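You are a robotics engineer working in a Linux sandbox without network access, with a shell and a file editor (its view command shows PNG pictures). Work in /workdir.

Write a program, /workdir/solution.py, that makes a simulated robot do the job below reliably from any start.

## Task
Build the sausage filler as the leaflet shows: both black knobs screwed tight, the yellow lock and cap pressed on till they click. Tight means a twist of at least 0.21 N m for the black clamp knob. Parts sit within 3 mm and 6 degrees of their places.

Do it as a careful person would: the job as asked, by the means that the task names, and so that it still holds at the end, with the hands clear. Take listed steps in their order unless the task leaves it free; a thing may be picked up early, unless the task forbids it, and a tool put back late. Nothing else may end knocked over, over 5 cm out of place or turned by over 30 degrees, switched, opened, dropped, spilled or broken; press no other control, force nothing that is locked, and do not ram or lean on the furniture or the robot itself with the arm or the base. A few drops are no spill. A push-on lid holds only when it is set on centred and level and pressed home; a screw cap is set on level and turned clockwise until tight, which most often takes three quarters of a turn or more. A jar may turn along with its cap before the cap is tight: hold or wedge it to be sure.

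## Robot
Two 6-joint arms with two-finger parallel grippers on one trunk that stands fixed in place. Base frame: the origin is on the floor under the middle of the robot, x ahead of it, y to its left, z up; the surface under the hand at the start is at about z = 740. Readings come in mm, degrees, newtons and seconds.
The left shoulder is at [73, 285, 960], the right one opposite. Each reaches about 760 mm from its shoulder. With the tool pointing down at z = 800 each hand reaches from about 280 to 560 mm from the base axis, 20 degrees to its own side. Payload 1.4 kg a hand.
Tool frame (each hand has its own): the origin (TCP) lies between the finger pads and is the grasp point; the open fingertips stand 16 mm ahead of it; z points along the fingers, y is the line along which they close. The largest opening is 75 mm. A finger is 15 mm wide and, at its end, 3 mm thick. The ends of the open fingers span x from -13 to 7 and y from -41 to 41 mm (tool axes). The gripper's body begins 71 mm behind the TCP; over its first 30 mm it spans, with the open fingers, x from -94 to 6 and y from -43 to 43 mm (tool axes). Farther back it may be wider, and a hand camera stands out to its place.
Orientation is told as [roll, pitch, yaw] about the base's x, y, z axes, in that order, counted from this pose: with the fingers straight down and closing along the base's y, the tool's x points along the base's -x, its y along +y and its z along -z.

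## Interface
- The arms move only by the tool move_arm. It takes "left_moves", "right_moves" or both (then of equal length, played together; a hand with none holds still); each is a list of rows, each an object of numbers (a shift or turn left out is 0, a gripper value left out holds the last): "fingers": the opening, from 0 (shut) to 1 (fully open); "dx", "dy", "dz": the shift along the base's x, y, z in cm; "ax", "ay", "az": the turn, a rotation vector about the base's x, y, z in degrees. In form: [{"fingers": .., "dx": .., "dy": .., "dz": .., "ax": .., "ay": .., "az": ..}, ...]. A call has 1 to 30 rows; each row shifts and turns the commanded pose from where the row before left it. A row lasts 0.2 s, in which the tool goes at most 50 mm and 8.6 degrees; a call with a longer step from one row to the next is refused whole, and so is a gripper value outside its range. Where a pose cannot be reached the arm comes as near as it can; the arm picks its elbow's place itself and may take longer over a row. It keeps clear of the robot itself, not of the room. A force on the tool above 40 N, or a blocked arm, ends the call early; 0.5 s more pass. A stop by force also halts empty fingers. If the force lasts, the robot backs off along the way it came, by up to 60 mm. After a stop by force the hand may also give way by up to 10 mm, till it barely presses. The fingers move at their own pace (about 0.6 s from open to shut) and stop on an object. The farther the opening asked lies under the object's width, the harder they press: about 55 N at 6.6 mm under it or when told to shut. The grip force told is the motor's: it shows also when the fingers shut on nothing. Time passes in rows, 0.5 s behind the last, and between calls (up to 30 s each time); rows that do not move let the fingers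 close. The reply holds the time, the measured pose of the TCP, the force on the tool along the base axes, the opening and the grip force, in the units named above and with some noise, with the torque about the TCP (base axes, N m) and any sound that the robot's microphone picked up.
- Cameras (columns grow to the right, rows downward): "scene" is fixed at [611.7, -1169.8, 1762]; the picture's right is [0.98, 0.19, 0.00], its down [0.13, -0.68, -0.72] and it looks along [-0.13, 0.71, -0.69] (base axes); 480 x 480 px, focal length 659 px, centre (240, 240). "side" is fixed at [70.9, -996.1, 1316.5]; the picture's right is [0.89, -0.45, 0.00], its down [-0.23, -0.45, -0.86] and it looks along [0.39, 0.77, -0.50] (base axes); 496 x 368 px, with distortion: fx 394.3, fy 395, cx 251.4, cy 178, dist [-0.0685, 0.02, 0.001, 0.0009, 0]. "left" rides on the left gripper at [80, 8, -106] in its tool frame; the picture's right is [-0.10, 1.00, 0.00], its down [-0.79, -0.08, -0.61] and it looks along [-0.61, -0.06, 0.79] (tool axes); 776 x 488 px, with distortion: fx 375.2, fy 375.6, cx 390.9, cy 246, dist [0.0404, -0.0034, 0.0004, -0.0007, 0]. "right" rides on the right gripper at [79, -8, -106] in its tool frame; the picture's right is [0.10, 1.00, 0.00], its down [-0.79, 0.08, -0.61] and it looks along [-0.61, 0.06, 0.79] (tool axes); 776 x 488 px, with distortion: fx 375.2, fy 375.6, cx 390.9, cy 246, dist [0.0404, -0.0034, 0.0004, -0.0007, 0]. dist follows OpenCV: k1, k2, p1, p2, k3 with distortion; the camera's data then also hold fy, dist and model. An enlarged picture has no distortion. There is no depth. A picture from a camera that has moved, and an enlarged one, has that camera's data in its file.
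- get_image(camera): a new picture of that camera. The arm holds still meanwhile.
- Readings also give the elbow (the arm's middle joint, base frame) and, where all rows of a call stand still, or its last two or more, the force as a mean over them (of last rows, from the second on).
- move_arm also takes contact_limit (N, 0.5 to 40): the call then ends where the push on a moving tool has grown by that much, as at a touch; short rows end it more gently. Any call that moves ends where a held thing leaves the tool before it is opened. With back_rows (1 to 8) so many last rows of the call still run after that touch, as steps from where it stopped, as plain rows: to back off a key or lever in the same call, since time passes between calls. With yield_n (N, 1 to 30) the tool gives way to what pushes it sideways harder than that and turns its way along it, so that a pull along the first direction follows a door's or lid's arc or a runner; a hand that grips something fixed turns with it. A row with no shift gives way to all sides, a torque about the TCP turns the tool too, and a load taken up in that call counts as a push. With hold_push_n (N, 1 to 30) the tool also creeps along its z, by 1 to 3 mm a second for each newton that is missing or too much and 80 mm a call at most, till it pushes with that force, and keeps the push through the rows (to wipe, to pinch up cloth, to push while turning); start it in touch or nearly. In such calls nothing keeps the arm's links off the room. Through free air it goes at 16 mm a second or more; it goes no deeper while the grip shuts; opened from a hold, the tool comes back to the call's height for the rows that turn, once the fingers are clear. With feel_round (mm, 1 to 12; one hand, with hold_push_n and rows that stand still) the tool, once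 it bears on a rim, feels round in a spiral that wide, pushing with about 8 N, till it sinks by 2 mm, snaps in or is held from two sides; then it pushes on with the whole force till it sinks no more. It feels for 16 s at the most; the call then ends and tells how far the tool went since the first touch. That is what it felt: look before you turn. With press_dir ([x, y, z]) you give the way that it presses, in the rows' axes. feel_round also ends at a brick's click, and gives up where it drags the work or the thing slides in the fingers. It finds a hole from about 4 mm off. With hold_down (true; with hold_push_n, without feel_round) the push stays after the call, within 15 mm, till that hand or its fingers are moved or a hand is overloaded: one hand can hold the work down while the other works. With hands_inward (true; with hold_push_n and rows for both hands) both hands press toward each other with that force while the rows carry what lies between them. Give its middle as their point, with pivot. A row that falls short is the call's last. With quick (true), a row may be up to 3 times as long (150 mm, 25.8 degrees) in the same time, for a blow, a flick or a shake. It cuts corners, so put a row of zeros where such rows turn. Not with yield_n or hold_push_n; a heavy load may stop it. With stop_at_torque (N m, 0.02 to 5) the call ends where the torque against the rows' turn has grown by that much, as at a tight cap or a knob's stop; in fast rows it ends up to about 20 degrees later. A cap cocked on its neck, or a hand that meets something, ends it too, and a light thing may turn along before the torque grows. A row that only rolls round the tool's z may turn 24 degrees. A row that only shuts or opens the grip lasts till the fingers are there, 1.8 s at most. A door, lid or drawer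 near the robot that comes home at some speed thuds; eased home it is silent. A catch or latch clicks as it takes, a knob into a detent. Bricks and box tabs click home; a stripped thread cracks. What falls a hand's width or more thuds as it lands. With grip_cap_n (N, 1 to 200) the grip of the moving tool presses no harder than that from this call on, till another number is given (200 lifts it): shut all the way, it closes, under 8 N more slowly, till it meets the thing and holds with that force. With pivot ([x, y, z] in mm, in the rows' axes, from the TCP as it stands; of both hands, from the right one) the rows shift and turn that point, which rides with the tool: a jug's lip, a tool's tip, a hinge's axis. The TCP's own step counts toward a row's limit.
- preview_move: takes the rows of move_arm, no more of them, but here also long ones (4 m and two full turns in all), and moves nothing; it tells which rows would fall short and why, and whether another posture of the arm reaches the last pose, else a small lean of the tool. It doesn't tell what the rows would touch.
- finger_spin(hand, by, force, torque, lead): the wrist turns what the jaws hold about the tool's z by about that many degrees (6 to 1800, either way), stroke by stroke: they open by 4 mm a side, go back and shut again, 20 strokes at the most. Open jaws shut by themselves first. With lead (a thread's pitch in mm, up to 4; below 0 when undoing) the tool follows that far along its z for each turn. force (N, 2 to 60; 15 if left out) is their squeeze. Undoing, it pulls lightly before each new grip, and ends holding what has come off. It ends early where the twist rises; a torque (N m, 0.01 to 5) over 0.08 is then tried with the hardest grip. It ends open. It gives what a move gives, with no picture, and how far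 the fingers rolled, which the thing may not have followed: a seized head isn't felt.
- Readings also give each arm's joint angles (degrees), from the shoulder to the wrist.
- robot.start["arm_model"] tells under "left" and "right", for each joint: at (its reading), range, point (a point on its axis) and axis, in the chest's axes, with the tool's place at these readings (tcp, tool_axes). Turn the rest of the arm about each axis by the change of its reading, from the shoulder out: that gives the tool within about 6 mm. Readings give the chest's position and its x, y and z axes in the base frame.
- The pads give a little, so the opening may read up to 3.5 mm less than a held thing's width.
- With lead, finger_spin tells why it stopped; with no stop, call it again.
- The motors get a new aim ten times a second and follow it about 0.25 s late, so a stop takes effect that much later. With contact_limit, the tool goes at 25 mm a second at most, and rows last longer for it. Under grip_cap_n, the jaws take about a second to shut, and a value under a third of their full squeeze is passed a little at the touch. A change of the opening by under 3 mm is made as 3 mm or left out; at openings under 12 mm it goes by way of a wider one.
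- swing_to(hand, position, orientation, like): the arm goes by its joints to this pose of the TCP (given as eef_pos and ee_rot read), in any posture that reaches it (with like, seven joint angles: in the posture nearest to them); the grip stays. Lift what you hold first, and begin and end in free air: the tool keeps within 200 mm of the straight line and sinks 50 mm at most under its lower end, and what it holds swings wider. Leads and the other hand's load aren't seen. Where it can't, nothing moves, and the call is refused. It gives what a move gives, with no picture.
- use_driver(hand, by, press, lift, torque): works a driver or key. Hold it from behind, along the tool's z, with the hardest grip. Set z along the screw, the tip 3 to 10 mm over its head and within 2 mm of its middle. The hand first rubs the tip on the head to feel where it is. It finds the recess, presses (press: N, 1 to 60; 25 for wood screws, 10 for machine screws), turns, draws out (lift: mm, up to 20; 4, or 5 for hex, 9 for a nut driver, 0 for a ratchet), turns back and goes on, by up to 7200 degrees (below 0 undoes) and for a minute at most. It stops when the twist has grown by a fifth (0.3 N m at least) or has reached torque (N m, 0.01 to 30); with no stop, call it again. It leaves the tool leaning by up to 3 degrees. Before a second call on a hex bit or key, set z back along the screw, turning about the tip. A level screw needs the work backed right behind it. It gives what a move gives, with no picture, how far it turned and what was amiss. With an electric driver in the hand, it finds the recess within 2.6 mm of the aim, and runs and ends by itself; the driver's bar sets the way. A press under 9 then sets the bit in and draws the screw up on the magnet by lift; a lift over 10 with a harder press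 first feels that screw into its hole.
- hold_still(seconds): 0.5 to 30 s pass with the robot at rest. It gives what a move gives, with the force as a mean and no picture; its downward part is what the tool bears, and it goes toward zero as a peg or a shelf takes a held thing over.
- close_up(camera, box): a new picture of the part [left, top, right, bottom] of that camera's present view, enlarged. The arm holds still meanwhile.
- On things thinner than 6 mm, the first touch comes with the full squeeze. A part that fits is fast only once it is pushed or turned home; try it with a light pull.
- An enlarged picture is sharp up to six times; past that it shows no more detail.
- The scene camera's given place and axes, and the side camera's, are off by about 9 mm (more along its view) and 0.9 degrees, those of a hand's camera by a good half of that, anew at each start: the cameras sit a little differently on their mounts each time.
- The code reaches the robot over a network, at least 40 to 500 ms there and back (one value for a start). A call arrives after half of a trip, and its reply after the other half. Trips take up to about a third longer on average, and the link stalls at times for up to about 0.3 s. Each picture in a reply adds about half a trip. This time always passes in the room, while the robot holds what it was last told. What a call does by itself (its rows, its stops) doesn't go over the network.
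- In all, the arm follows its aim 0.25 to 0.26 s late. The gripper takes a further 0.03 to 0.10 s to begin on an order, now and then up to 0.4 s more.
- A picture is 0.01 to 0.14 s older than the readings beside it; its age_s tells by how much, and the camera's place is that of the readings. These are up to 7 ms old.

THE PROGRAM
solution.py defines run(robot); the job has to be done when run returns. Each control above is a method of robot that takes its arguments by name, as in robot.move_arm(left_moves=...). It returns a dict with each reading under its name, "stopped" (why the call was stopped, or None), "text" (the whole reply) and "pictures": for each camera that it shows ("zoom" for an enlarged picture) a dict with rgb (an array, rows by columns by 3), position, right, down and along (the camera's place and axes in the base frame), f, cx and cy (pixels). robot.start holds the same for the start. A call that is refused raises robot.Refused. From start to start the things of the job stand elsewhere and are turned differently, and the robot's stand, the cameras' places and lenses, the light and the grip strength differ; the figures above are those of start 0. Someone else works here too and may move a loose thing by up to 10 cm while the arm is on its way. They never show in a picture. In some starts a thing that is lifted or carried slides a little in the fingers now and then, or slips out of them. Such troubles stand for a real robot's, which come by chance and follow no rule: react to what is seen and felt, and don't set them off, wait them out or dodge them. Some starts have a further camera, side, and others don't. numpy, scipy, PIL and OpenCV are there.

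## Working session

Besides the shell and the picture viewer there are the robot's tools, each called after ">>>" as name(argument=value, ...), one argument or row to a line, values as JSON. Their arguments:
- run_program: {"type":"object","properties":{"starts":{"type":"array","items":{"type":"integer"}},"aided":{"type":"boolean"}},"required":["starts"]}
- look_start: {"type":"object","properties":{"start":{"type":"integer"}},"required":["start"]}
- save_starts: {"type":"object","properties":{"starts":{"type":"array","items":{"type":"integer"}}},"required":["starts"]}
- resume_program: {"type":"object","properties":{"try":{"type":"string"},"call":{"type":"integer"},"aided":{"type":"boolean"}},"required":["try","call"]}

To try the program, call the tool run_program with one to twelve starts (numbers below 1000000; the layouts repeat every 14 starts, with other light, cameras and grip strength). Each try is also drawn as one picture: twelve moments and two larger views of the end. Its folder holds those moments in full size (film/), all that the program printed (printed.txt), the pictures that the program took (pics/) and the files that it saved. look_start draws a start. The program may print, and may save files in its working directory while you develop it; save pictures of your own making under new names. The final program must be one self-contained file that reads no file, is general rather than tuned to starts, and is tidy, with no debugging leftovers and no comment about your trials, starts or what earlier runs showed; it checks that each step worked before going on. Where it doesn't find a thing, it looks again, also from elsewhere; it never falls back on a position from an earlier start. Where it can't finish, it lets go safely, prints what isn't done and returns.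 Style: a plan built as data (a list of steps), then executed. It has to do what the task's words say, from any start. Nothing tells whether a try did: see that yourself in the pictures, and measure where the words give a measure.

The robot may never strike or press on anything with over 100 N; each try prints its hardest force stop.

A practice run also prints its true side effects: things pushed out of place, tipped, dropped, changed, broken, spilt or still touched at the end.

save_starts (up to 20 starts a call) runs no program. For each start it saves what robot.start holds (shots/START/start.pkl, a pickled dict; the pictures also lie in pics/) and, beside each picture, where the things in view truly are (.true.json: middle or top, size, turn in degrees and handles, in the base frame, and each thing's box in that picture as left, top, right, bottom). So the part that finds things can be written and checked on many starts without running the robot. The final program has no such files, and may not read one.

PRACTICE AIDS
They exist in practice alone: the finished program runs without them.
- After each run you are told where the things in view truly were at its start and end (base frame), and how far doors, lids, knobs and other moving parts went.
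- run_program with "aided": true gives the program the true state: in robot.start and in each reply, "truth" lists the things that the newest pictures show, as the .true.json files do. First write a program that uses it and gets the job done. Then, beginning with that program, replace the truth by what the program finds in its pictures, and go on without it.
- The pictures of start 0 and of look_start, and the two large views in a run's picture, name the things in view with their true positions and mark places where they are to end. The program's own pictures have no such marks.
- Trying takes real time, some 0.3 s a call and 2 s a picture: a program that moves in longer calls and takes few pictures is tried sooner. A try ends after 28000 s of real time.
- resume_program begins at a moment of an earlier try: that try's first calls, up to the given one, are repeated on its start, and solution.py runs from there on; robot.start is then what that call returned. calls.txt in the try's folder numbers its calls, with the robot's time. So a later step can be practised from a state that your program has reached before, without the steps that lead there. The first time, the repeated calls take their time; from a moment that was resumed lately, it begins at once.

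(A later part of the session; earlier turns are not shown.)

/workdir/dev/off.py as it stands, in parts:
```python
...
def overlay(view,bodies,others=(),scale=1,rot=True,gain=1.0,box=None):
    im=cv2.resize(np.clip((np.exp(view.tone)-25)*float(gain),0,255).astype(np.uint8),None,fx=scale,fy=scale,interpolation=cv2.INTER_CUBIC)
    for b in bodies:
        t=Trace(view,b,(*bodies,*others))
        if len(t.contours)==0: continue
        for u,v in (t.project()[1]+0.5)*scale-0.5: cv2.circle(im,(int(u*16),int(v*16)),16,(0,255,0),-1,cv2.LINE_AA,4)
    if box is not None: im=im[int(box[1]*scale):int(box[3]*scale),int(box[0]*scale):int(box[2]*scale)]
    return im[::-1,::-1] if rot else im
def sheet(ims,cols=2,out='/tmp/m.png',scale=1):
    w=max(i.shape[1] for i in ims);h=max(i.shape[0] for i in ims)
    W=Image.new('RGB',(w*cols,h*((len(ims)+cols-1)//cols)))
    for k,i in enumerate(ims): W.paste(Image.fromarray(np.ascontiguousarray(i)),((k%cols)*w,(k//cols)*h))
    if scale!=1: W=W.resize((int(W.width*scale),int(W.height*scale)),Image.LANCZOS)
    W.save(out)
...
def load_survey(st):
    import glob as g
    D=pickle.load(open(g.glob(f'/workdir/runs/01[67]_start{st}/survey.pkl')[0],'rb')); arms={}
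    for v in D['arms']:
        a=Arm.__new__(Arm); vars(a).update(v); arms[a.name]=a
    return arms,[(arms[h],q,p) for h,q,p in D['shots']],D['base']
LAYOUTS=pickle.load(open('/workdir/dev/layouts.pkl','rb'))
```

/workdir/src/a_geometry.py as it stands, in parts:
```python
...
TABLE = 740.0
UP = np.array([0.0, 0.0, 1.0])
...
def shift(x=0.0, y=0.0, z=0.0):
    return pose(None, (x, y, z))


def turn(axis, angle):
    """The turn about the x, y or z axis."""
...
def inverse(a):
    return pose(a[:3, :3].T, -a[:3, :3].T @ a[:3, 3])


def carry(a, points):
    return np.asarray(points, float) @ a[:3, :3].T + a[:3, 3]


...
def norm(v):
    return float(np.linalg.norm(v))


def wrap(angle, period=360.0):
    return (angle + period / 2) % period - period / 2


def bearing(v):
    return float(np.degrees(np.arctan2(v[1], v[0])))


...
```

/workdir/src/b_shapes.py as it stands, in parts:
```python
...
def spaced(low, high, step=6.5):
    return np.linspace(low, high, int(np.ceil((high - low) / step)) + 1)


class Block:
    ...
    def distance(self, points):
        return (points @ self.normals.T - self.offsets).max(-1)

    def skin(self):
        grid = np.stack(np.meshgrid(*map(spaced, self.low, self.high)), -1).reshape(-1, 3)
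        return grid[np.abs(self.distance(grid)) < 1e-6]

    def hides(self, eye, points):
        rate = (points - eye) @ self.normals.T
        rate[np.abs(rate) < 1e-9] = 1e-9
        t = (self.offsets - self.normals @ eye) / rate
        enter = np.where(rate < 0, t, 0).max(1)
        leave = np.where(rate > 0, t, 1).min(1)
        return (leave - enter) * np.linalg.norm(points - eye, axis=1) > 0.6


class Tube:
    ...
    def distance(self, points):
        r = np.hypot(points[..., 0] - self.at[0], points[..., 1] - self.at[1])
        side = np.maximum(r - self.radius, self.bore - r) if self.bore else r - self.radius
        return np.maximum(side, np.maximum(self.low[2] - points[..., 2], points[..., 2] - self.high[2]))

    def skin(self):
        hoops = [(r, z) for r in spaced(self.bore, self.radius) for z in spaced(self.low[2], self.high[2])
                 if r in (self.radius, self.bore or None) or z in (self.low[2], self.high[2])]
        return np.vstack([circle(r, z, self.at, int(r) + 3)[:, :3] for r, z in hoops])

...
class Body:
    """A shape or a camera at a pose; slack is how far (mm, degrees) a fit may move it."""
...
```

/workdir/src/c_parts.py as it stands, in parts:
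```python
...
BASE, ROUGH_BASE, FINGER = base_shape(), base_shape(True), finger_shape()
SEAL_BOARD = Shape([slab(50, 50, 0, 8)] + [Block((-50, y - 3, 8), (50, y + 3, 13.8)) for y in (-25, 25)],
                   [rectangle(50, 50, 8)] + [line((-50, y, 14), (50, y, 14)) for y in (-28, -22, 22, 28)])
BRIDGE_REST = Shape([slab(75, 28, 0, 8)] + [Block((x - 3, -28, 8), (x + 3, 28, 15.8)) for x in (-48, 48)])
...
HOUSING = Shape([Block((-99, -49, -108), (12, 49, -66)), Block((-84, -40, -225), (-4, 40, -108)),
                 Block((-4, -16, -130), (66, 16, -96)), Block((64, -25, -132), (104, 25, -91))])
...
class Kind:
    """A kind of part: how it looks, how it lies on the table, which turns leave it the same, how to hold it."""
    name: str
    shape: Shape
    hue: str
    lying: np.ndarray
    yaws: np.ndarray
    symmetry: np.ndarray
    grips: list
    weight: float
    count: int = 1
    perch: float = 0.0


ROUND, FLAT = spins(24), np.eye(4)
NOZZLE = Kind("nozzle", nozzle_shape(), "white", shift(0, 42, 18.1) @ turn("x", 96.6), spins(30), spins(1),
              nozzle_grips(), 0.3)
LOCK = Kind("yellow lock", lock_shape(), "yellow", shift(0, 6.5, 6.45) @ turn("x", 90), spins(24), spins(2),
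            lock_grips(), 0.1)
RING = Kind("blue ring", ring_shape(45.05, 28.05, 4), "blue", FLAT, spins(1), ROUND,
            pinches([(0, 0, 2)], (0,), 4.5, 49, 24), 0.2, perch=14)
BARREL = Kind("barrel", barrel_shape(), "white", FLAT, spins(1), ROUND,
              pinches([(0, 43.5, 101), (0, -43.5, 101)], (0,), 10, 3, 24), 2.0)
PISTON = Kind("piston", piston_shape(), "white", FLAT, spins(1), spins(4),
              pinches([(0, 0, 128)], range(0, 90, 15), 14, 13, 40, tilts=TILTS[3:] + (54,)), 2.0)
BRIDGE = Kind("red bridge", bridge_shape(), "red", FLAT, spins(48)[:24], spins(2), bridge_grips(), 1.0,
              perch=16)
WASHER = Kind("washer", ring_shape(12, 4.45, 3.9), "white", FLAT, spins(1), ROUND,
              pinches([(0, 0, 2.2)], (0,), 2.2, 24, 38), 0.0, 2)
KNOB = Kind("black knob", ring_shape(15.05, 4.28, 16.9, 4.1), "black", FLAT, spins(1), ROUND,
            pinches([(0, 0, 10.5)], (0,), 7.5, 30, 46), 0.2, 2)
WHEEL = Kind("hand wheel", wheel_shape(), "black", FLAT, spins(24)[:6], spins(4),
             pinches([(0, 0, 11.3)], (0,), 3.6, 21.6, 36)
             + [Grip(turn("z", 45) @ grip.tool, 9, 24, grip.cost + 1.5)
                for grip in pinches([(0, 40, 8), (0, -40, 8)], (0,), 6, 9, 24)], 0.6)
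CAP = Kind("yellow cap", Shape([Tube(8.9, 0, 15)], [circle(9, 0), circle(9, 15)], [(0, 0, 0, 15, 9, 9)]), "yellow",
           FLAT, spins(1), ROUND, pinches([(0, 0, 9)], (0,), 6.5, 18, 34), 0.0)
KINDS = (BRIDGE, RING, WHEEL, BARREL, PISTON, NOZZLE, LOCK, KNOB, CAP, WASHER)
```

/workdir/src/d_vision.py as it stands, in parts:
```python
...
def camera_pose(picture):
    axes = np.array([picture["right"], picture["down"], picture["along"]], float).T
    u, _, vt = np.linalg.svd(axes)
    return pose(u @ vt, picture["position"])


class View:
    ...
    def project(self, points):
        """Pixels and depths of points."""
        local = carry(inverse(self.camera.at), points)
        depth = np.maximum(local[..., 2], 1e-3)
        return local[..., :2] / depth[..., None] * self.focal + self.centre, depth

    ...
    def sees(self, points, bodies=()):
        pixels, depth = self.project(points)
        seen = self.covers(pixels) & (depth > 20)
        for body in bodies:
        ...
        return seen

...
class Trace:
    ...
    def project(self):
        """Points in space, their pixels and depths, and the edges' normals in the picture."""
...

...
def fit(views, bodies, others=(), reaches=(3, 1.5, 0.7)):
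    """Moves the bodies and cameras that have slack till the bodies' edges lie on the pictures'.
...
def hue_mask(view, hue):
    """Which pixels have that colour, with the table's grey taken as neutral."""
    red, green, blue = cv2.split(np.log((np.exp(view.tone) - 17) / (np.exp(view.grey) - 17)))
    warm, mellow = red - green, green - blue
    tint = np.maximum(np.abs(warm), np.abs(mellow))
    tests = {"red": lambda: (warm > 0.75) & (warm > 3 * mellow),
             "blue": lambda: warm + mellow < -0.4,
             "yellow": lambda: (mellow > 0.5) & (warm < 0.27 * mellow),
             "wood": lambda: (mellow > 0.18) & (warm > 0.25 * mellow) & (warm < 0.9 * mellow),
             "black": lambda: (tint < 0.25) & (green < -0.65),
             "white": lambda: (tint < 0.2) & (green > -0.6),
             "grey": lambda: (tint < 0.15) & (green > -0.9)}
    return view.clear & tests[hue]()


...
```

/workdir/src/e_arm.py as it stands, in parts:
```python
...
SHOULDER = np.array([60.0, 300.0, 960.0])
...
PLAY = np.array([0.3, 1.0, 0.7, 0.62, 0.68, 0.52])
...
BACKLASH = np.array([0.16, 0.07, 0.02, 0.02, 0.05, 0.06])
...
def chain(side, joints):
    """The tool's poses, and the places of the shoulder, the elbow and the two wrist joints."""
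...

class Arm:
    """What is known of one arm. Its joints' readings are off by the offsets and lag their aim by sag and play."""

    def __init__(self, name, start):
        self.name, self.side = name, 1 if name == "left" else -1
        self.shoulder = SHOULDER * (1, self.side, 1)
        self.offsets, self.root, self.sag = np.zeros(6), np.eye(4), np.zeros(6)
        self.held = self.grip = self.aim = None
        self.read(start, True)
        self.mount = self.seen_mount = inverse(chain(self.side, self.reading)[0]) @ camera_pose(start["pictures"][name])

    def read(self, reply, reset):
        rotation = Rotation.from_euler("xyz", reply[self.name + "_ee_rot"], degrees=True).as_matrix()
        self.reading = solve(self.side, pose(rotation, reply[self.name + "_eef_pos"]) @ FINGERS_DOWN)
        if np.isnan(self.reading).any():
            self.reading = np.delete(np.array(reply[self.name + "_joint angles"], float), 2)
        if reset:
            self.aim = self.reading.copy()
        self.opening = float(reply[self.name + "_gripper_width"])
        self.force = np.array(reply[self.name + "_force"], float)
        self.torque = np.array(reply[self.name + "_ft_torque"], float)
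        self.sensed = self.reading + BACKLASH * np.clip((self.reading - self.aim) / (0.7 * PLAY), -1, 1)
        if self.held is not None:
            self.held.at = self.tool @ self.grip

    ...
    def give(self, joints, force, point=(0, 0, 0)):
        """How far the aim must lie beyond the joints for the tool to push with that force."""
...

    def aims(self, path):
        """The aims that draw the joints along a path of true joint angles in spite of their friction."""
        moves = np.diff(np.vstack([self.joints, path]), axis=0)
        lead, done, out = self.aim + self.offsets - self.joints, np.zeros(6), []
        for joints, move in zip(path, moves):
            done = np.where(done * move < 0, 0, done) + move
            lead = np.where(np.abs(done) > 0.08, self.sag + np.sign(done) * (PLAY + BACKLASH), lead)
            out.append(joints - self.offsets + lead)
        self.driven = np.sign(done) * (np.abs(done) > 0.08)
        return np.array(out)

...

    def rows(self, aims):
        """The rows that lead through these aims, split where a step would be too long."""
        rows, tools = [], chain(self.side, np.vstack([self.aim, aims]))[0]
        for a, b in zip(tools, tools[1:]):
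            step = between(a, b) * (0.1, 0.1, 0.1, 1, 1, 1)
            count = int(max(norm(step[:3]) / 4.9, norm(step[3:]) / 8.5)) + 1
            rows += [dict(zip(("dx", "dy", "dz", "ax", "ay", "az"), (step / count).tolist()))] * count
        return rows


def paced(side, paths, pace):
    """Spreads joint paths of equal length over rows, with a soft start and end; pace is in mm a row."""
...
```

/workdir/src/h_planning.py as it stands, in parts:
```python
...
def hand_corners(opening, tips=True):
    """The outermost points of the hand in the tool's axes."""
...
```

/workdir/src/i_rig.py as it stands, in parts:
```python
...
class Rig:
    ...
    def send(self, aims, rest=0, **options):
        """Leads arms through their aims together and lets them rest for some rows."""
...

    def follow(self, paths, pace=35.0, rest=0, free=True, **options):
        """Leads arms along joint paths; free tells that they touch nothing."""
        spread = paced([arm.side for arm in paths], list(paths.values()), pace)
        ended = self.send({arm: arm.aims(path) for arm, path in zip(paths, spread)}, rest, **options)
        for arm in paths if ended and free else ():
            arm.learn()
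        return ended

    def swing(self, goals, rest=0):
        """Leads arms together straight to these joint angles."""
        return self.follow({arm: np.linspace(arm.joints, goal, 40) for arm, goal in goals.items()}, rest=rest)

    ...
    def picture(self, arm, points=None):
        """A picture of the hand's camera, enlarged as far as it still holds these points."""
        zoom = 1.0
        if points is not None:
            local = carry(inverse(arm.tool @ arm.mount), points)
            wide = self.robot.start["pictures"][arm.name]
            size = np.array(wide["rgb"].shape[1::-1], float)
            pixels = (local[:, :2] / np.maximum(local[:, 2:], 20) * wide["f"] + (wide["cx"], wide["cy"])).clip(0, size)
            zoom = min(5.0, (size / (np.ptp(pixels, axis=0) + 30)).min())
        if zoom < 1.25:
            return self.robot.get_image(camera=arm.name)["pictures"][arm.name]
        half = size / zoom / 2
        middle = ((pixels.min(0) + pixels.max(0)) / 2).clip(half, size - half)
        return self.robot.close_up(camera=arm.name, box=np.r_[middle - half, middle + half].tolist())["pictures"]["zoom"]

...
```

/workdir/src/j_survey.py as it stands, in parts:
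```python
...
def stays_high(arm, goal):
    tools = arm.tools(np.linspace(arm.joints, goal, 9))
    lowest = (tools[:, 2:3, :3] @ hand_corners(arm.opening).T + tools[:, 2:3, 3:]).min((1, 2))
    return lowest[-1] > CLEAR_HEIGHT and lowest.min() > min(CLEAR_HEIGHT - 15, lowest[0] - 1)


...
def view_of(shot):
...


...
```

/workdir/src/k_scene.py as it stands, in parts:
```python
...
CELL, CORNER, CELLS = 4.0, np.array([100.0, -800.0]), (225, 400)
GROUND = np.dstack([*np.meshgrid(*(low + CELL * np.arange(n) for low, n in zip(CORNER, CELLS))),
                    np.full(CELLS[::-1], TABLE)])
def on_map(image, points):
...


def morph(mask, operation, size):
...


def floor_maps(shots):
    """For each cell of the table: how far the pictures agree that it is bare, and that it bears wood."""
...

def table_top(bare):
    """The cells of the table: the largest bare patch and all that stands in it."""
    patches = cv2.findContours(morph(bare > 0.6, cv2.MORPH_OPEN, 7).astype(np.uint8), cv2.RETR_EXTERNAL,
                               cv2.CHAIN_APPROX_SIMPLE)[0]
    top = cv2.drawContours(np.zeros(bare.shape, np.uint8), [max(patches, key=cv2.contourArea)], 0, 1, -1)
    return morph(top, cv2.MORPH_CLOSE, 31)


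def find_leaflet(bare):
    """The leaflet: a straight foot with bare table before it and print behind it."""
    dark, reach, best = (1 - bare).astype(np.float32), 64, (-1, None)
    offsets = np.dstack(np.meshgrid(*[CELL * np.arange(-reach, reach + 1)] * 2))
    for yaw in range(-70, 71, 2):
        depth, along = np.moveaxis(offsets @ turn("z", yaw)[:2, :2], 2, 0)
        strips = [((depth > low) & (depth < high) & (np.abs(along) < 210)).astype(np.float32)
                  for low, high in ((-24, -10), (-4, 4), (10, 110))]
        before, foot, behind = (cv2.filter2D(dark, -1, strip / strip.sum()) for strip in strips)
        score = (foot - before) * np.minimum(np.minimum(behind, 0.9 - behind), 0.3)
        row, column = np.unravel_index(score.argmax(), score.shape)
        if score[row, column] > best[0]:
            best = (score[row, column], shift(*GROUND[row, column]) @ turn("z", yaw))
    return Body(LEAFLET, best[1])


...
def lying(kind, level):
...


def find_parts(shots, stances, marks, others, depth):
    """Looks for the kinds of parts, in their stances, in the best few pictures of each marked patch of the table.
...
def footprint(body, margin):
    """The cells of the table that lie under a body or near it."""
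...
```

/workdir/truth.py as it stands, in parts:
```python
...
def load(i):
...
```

View /tmp/m.png

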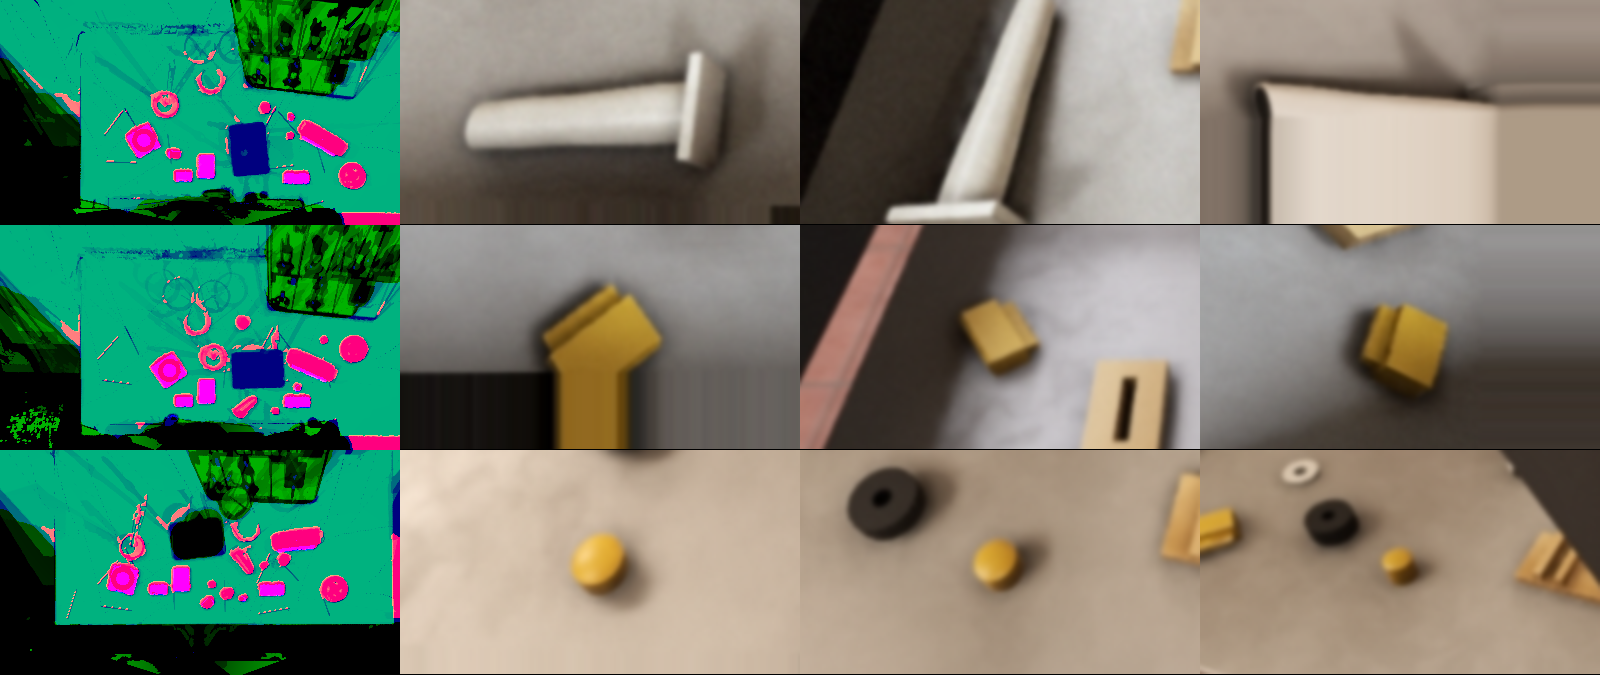

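```bash
cd /workdir && export OMP_NUM_THREADS=1 OPENBLAS_NUM_THREADS=1
python3 - <<'EOF'
s=open('src/d_vision.py').read()
s=s.replace('(mellow > 0.5) & (warm < 0.27 * mellow)','mellow - 1.2 * warm > 0.32')
open('src/d_vision.py','w').write(s)
s=open('src/k_scene.py').read()
old=s[s.index("def table_top"):s.index("def find_leaflet")]
new='''def table_top(bare):
    """The cells of the table: the hull of the largest bare patch."""
    patches = cv2.findContours(morph(bare > 0.6, cv2.MORPH_OPEN, 7).astype(np.uint8), cv2.RETR_EXTERNAL,
                               cv2.CHAIN_APPROX_SIMPLE)[0]
    hull = cv2.convexHull(max(patches, key=cv2.contourArea))
    return cv2.fillConvexPoly(np.zeros(bare.shape, np.uint8), hull, 1) > 0


'''
s=s.replace(old,new); open('src/k_scene.py','w').write(s)
EOF
cat > /tmp/a.py <<'EOF'
exec(open('dev/off.py').read())
ims=[]
for st in (5,6,12):
    arms,shots,base=load_survey(st)
    for t in LAYOUTS[st]:
        if t['name']=='nylon washer' and (t['tilt']>5 or t['centre'][1]<-500):
            print(t)
            V=[(norm(v.eye-t['centre']),i) for i,v in enumerate(map(view_of,shots)) if v.sees(np.array([t['centre']])).all()]
            for d,i in (sorted(V)*4)[:4]:
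                v=view_of(shots[i]); c=v.project(np.array(t['centre']))[0]
                ims.append(cv2.resize(cv2.getRectSubPix(overlay(v,[],rot=False),(130,90),tuple(c)),None,fx=3,fy=3)[::-1,::-1])
sheet(ims,4)
EOF
python3 /tmp/a.py
```

```text
{'name': 'nylon washer', 'centre': [654.0, -292.0, 751.0], 'size': [24.0, 24.0, 4.0], 'yaw': -75.0, 'tilt': 70, 'foot_top_z': [736.0, 766.0], 'box': [33, 345, 59, 355]}
{'name': 'nylon washer', 'centre': [320.0, 13.0, 746.0], 'size': [24.0, 24.0, 4.0], 'yaw': 7.0, 'tilt': 22, 'foot_top_z': [738.0, 754.0], 'box': [281, 167, 304, 191]}
{'name': 'nylon washer', 'centre': [327.0, -505.0, 742.0], 'size': [24.0, 24.0, 4.0], 'yaw': 58.0, 'tilt': 0, 'foot_top_z': [740.0, 744.0]}
```

View /tmp/m.png

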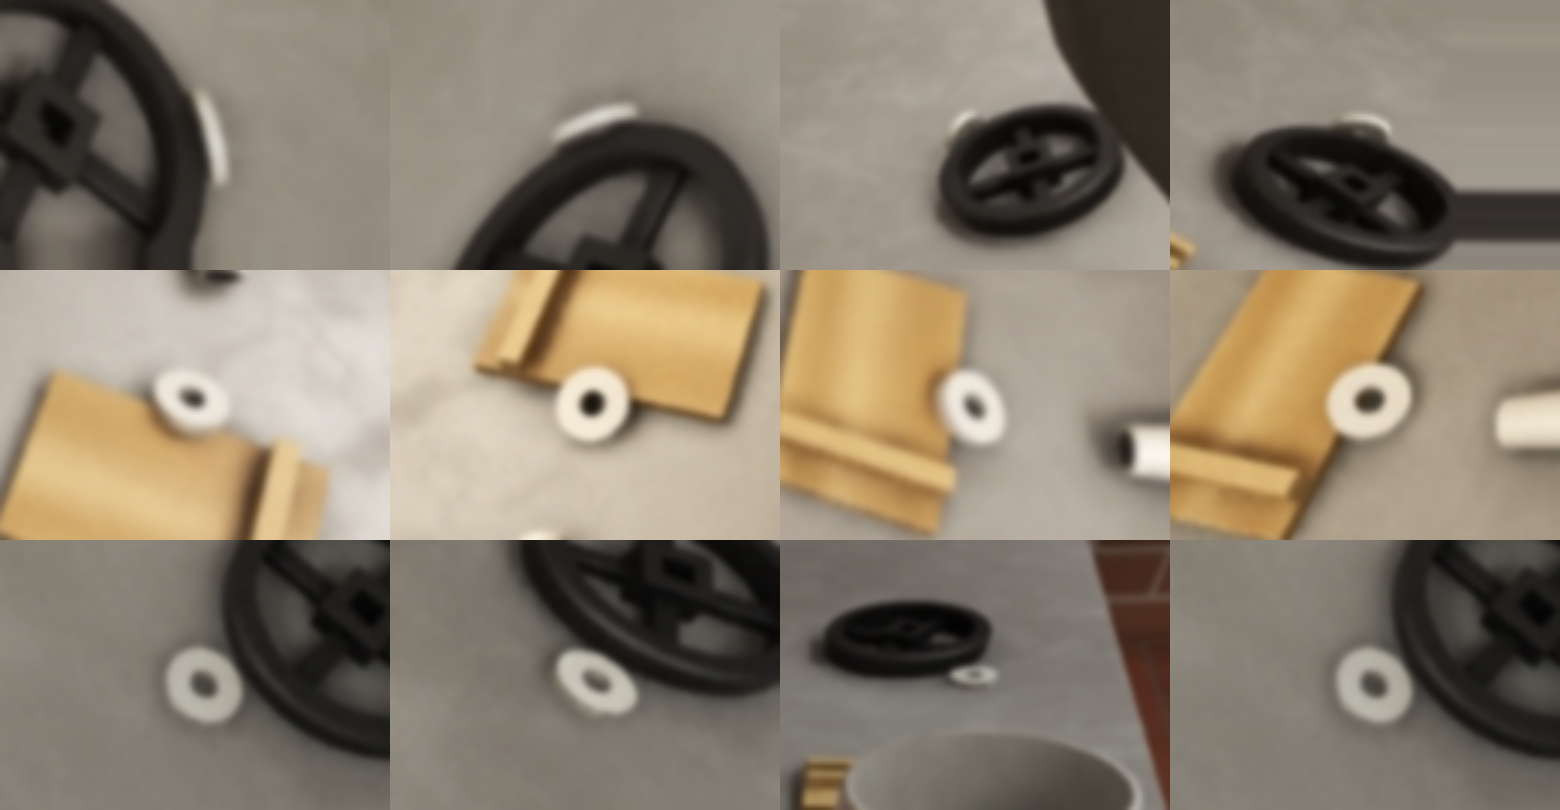

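```bash
cd /workdir && export OMP_NUM_THREADS=1 OPENBLAS_NUM_THREADS=1
python3 - <<'EOF'
s=open('src/b_shapes.py').read()
s=s.replace('''    def skin(self):
        grid = np.stack(np.meshgrid(*map(spaced, self.low, self.high)), -1).reshape(-1, 3)
''','''    def skin(self, step=6.5):
        grid = np.stack(np.meshgrid(*map(spaced, self.low, self.high, [step] * 3)), -1).reshape(-1, 3)
''')
s=s.replace('''    def hides(self, eye, points):
        back = inverse(self.at)
''','''    def gaps(self, points):
        """The distances of points, taken as 90 where they are plainly greater."""
        gaps = np.full(len(points), 90.0)
        corners = carry(self.at, list(itertools.product(*zip(self.shape.low, self.shape.high))))
        near = np.flatnonzero(np.abs(points[:, 0] - corners[:, 0].mean()) < np.ptp(corners[:, 0]) / 2 + 75)
        near = near[((points[near] > corners.min(0) - 75) & (points[near] < corners.max(0) + 75)).all(1)]
        if len(near):
            gaps[near] = self.distance(points[near])
        return gaps

    def hides(self, eye, points):
        back = inverse(self.at)
''')
open('src/b_shapes.py','w').write(s)

s=open('src/e_arm.py').read()
s=s.replace('''class Arm:''','''def hand_points():
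    """Points of one finger, its pad on y = 0, and of the rest of the hand, in the tool's axes."""
    finger = [(x, y, z) for z in spaced(-62, 16)
              for x in spaced(np.interp(z, (-52, -41, 16), (-96, -59, -5)), 6.5, 8)
              for y in (0, np.interp(z, (-54, -11, 15), (25.5, 7.7, 3.1)))]
    return np.array(finger), np.vstack([solid.skin(14) for solid in HOUSING.solids])


FINGER_POINTS, HOUSING_POINTS = hand_points()


def hand_skin(opening):
    finger = FINGER_POINTS + (0, opening / 2, 0)
    return np.vstack([finger, finger * (1, -1, 1), HOUSING_POINTS])


class Arm:''')
s=s.replace('''        self.held = self.grip = self.aim = None
        self.read(start, True)
        self.mount = self.seen_mount = inverse(chain(self.side, self.reading)[0]) @ camera_pose(start["pictures"][name])
''','''        self.held = self.grip = self.aim = self.push = None
        self.read(start, True)
        picture = start["pictures"][name]
        self.mount = self.seen_mount = inverse(chain(self.side, self.reading)[0]) @ camera_pose(picture)
        self.lens = picture["f"], np.array([picture["cx"], picture["cy"]]), np.array(picture["rgb"].shape[1::-1], float)
''')
s=s.replace('''            self.aim = self.reading.copy()
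''','''            self.aim, self.push = self.reading.copy(), np.zeros(6)
''')
s=s.replace("(self.reading - self.aim) / (0.7 * PLAY)","(self.reading - self.aim + self.push) / (0.7 * PLAY)")
old=s[s.index("    def aims(self"):s.index("    def rows(self")]
new='''    def aims(self, path, force=(0, 0, 0)):
        """The aims that draw the joints along a path in spite of their friction, their load and a force to exert."""
        pushes = self.give(path, force)
        if self.held is not None:
            pushes += self.give(path, self.held.kind.weight * UP, carry(self.grip, self.held.kind.centre))
        pushes = self.push + np.minimum(np.arange(1, len(path) + 1) / min(len(path), 3), 1)[:, None] * (pushes - self.push)
        moves = np.diff(np.vstack([self.joints, path]), axis=0)
        lead, done, out = self.aim - self.push + self.offsets - self.joints, np.zeros(6), []
        lead = lead.clip(self.sag - 1.3 * PLAY - BACKLASH, self.sag + 1.3 * PLAY + BACKLASH)
        for joints, move in zip(path, moves):
            done = np.where(done * move < 0, 0, done) + move
            lead = np.where(np.abs(done) > 0.08, self.sag + np.sign(done) * (PLAY + BACKLASH), lead)
            out.append(joints - self.offsets + lead)
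        self.driven, self.push = np.sign(done) * (np.abs(done) > 0.08), pushes[-1]
        return np.array(out) + pushes

    def learn(self):
        """Takes what the joints that were just driven through free air fell short by as their sag."""
        self.sag += 0.6 * np.abs(self.driven) * (self.aim - self.push - self.reading - self.sag - self.driven * PLAY)

'''
s=s.replace(old,new)
open('src/e_arm.py','w').write(s)

s=open('src/c_parts.py').read()
s=s.replace('''    perch: float = 0.0
''','''    perch: float = 0.0

    @property
    def centre(self):
        return self.shape.skin.mean(0)
''')
s=s.replace('''KINDS = (BRIDGE, RING, WHEEL, BARREL, PISTON, NOZZLE, LOCK, KNOB, CAP, WASHER)
''','''KINDS = (BRIDGE, RING, WHEEL, BARREL, PISTON, LOCK, KNOB, CAP, NOZZLE, WASHER)
''')
open('src/c_parts.py','w').write(s)

s=open('src/i_rig.py').read()
old=s[s.index("    def follow("):s.index("    def swing(")]
new='''    def follow(self, paths, pace=35.0, rest=0, free=True, force=(0, 0, 0), **options):
        """Leads arms along joint paths; free tells that they touch nothing."""
        spread = paced([arm.side for arm in paths], list(paths.values()), pace)
        ended = self.send({arm: arm.aims(path, force) for arm, path in zip(paths, spread)}, rest, **options)
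        for arm in paths if ended and free else ():
            arm.learn()
        return ended

'''
s=s.replace(old,new)
s=s.replace('''            wide = self.robot.start["pictures"][arm.name]
            size = np.array(wide["rgb"].shape[1::-1], float)
            pixels = (local[:, :2] / np.maximum(local[:, 2:], 20) * wide["f"] + (wide["cx"], wide["cy"])).clip(0, size)
''','''            focal, centre, size = arm.lens
            pixels = (local[:, :2] / np.maximum(local[:, 2:], 20) * focal + centre).clip(0, size)
''')
open('src/i_rig.py','w').write(s)

s=open('src/j_survey.py').read()
s=s.replace("hand_corners(arm.opening).T","hand_skin(arm.opening)[::5].T")
open('src/j_survey.py','w').write(s)

s=open('dev/off.py').read()
s=s.replace("vars(a).update(v); arms[a.name]=a","vars(a).update(v); a.push=np.zeros(6); arms[a.name]=a")
open('dev/off.py','w').write(s)
EOF
rm src/h_planning.py
cat >> src/k_scene.py <<'EOF'


def distance_map(free):
    return cv2.distanceTransform(free.astype(np.uint8), cv2.DIST_L2, 5) * CELL - CELL / 2


class Boards:
    """The low wooden rests, as far as the floor map shows them."""

    def __init__(self, wood):
        self.away = distance_map(~wood)

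    def gaps(self, points):
        return np.maximum(on_map(self.away, points), points[:, 2] - TABLE - 15)


class Scene:
    """Where things stand, as last seen."""

    def __init__(self, base):
        self.base, self.parts = Body(BASE, base), []
        self.leaflet = self.boards = self.room = None
        self.rests = {}

    @property
    def built(self):
        return [part for part in self.parts if part.seat is not None]

    @property
    def loose(self):
        return [part for part in self.parts if part.seat is None]

    def move_base(self, at):
        self.base.at = at
        for part in self.built:
            part.at = at @ part.seat

    def bodies(self, *without):
        return [body for body in (self.base, self.leaflet, *self.rests.values(), *self.parts) if body not in without]

    def obstacles(self, *without):
        return [body for body in (self.boards, *self.bodies()) if body not in without]

    def lacks(self, kind):
        return kind.count - sum(part.kind is kind for part in self.parts)

    def take_in(self, shots):
        """Finds the loose parts anew in pictures of the whole table and, the first time, what else stands on it."""
        bare, wood = floor_maps(shots)
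        top, first = table_top(bare), self.leaflet is None
        self.leaflet = self.leaflet or find_leaflet(bare)
        self.parts = self.built
        reach = np.minimum(*(np.linalg.norm(GROUND[..., :2] - SHOULDER[:2] * (1, side), axis=2) for side in (1, -1)))
        marks = (bare < 0.72) & (reach < 770) & (GROUND[..., 0] > 180) & morph(top, cv2.MORPH_ERODE, 5)
        marks = morph(marks & ~footprint(self.leaflet, 8) & ~footprint(self.base, 12), cv2.MORPH_OPEN, 3)
        for kinds, depth in ((KINDS[:-2], 2), (KINDS[-2:], 2), (KINDS, 8)):
            stances = {kind: lying(kind, kind.perch) for kind in kinds if self.lacks(kind)}
            for merit, part in find_parts(shots, stances, marks, self.bodies(), depth):
                apart = all(min(old.distance(part.skin).min(), part.distance(old.skin).min()) > -3 for old in self.parts)
                if merit > 0.5 and apart and self.lacks(part.kind):
                    self.parts.append(part)
                    marks &= ~footprint(part, 14)
            marks &= ~morph(wood > 0.3, cv2.MORPH_DILATE, 3)
        if first:
            self.map_out(shots, top, wood > 0.3)

    def map_out(self, shots, top, wood):
        """Notes the rests, and how far each cell of the table is from them, the leaflet and the table's edge."""
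        for part in self.parts:
            level = shift(*part.at[:2, 3], TABLE) @ turn("z", bearing(part.at[:, 0]))
            if part.kind is BRIDGE:
                self.rests[BRIDGE] = Body(BRIDGE_REST, level)
            if part.kind is RING:
                self.rests[RING] = find_seal_board(shots, level, self.bodies())
            if part.kind.hue == "yellow":
                wood &= ~footprint(part, 12)
        fixed = np.any([footprint(body, 0) for body in (self.leaflet, *self.rests.values())], 0)
        wood = morph(morph(wood & ~morph(fixed, cv2.MORPH_DILATE, 9), cv2.MORPH_CLOSE, 5), cv2.MORPH_OPEN, 5)
        self.boards = Boards(wood)
        self.room = distance_map(top & ~wood & ~fixed & (GROUND[..., 0] > 175))


def find_seal_board(shots, guess, others):
    """The board under the ring, with its two rails."""
    tries = [Body(SEAL_BOARD, guess @ turn("z", yaw)) for yaw in range(0, 180, 10)]
    merits = np.zeros(len(tries))
    for view in map(view_of, shots):
        if view.sees(tries[0].skin[:100], others).mean() > 0.5 and norm(guess[:3, 3] - view.eye) < 550:
            for k, board in enumerate(tries):
                support, count = fit([view], [Body(SEAL_BOARD, board.at, (3, 3, 1, 1, 1, 4))], others, (5, 2.5, 1.2))[0]
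                merits[k] += support * count
    return tries[int((2 * merits + np.roll(merits, 1) + np.roll(merits, -1)).argmax())]
EOF
cat > dev/t9.py <<'EOF'
exec(open('dev/off.py').read()); exec(open('dev/pick.py').read())
NAMES={'nozzle':'filling nozzle','yellow lock':'yellow nozzle lock','blue ring':'blue sealing ring','barrel':'filler barrel','piston':'piston','red bridge':'red bridge','washer':'nylon washer','black knob':'black clamp knob','hand wheel':'hand wheel','yellow cap':'yellow spindle cap'}
for st in map(int,sys.argv[1:]):
    arms,shots,base=load_survey(st); t0=time.process_time()
    S=Scene(base); S.take_in(shots)
    e=[min(norm((p.middle-t['centre'])[:2]) for t in LAYOUTS[st] if t['name']==NAMES[p.kind.name]) for p in S.parts]
    ring=[t['yaw'] for t in LAYOUTS[st] if 'ring' in t['name']][0]
    print(st,len(S.parts),'worst %.0f'%max(e),[k.name for k in KINDS if S.lacks(k)],'board yaw off %.0f'%wrap(bearing(S.rests[RING].at[:,0])-ring,180),'%.0f s'%(time.process_time()-t0),flush=True)
    dump((list(arms.values()),S),f'dev/scene{st}.pkl')
EOF
cat > dev/pick.py <<'EOF'
import pickle as _pk
def _named():
    g=globals(); d={k:v for k,v in g.items() if isinstance(v,(Kind,Shape)) or (isinstance(v,type) and v.__name__==k and k in('Arm','Scene','Part','Body','Boards','Move','Grip','Group','View','Shape','Step'))}
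    d.update({'shape '+k:v.shape for k,v in list(d.items()) if isinstance(v,Kind)}); return d
def dump(obj,path):
    ids={id(v):k for k,v in _named().items()}
    class P(_pk.Pickler):
        def persistent_id(self,o): return ids.get(id(o))
    with open(path,'wb') as f: P(f).dump(obj)
def undump(path):
    d=_named()
    class U(_pk.Unpickler):
        def persistent_load(self,k): return d[k]
    with open(path,'rb') as f: return U(f).load()
EOF
python3 dev/t9.py 0 1 2 3 4 5 6 & python3 dev/t9.py 7 8 9 10 11 12 13; wait
```

```text
7 12 worst 7 [] board yaw off 90 23 s
0 12 worst 5 [] board yaw off 90 23 s
1 12 worst 7 [] board yaw off -88 23 s
8 12 worst 5 [] board yaw off 84 25 s
2 12 worst 7 [] board yaw off -89 25 s
9 12 worst 5 [] board yaw off -86 29 s
3 12 worst 8 [] board yaw off -88 30 s
10 12 worst 4 [] board yaw off 86 26 s
4 12 worst 4 [] board yaw off 89 24 s
11 12 worst 6 [] board yaw off 86 28 s
5 12 worst 5 [] board yaw off 87 32 s
12 12 worst 6 [] board yaw off 88 30 s
13 12 worst 3 [] board yaw off -87 30 s
6 12 worst 6 [] board yaw off 87 35 s
```

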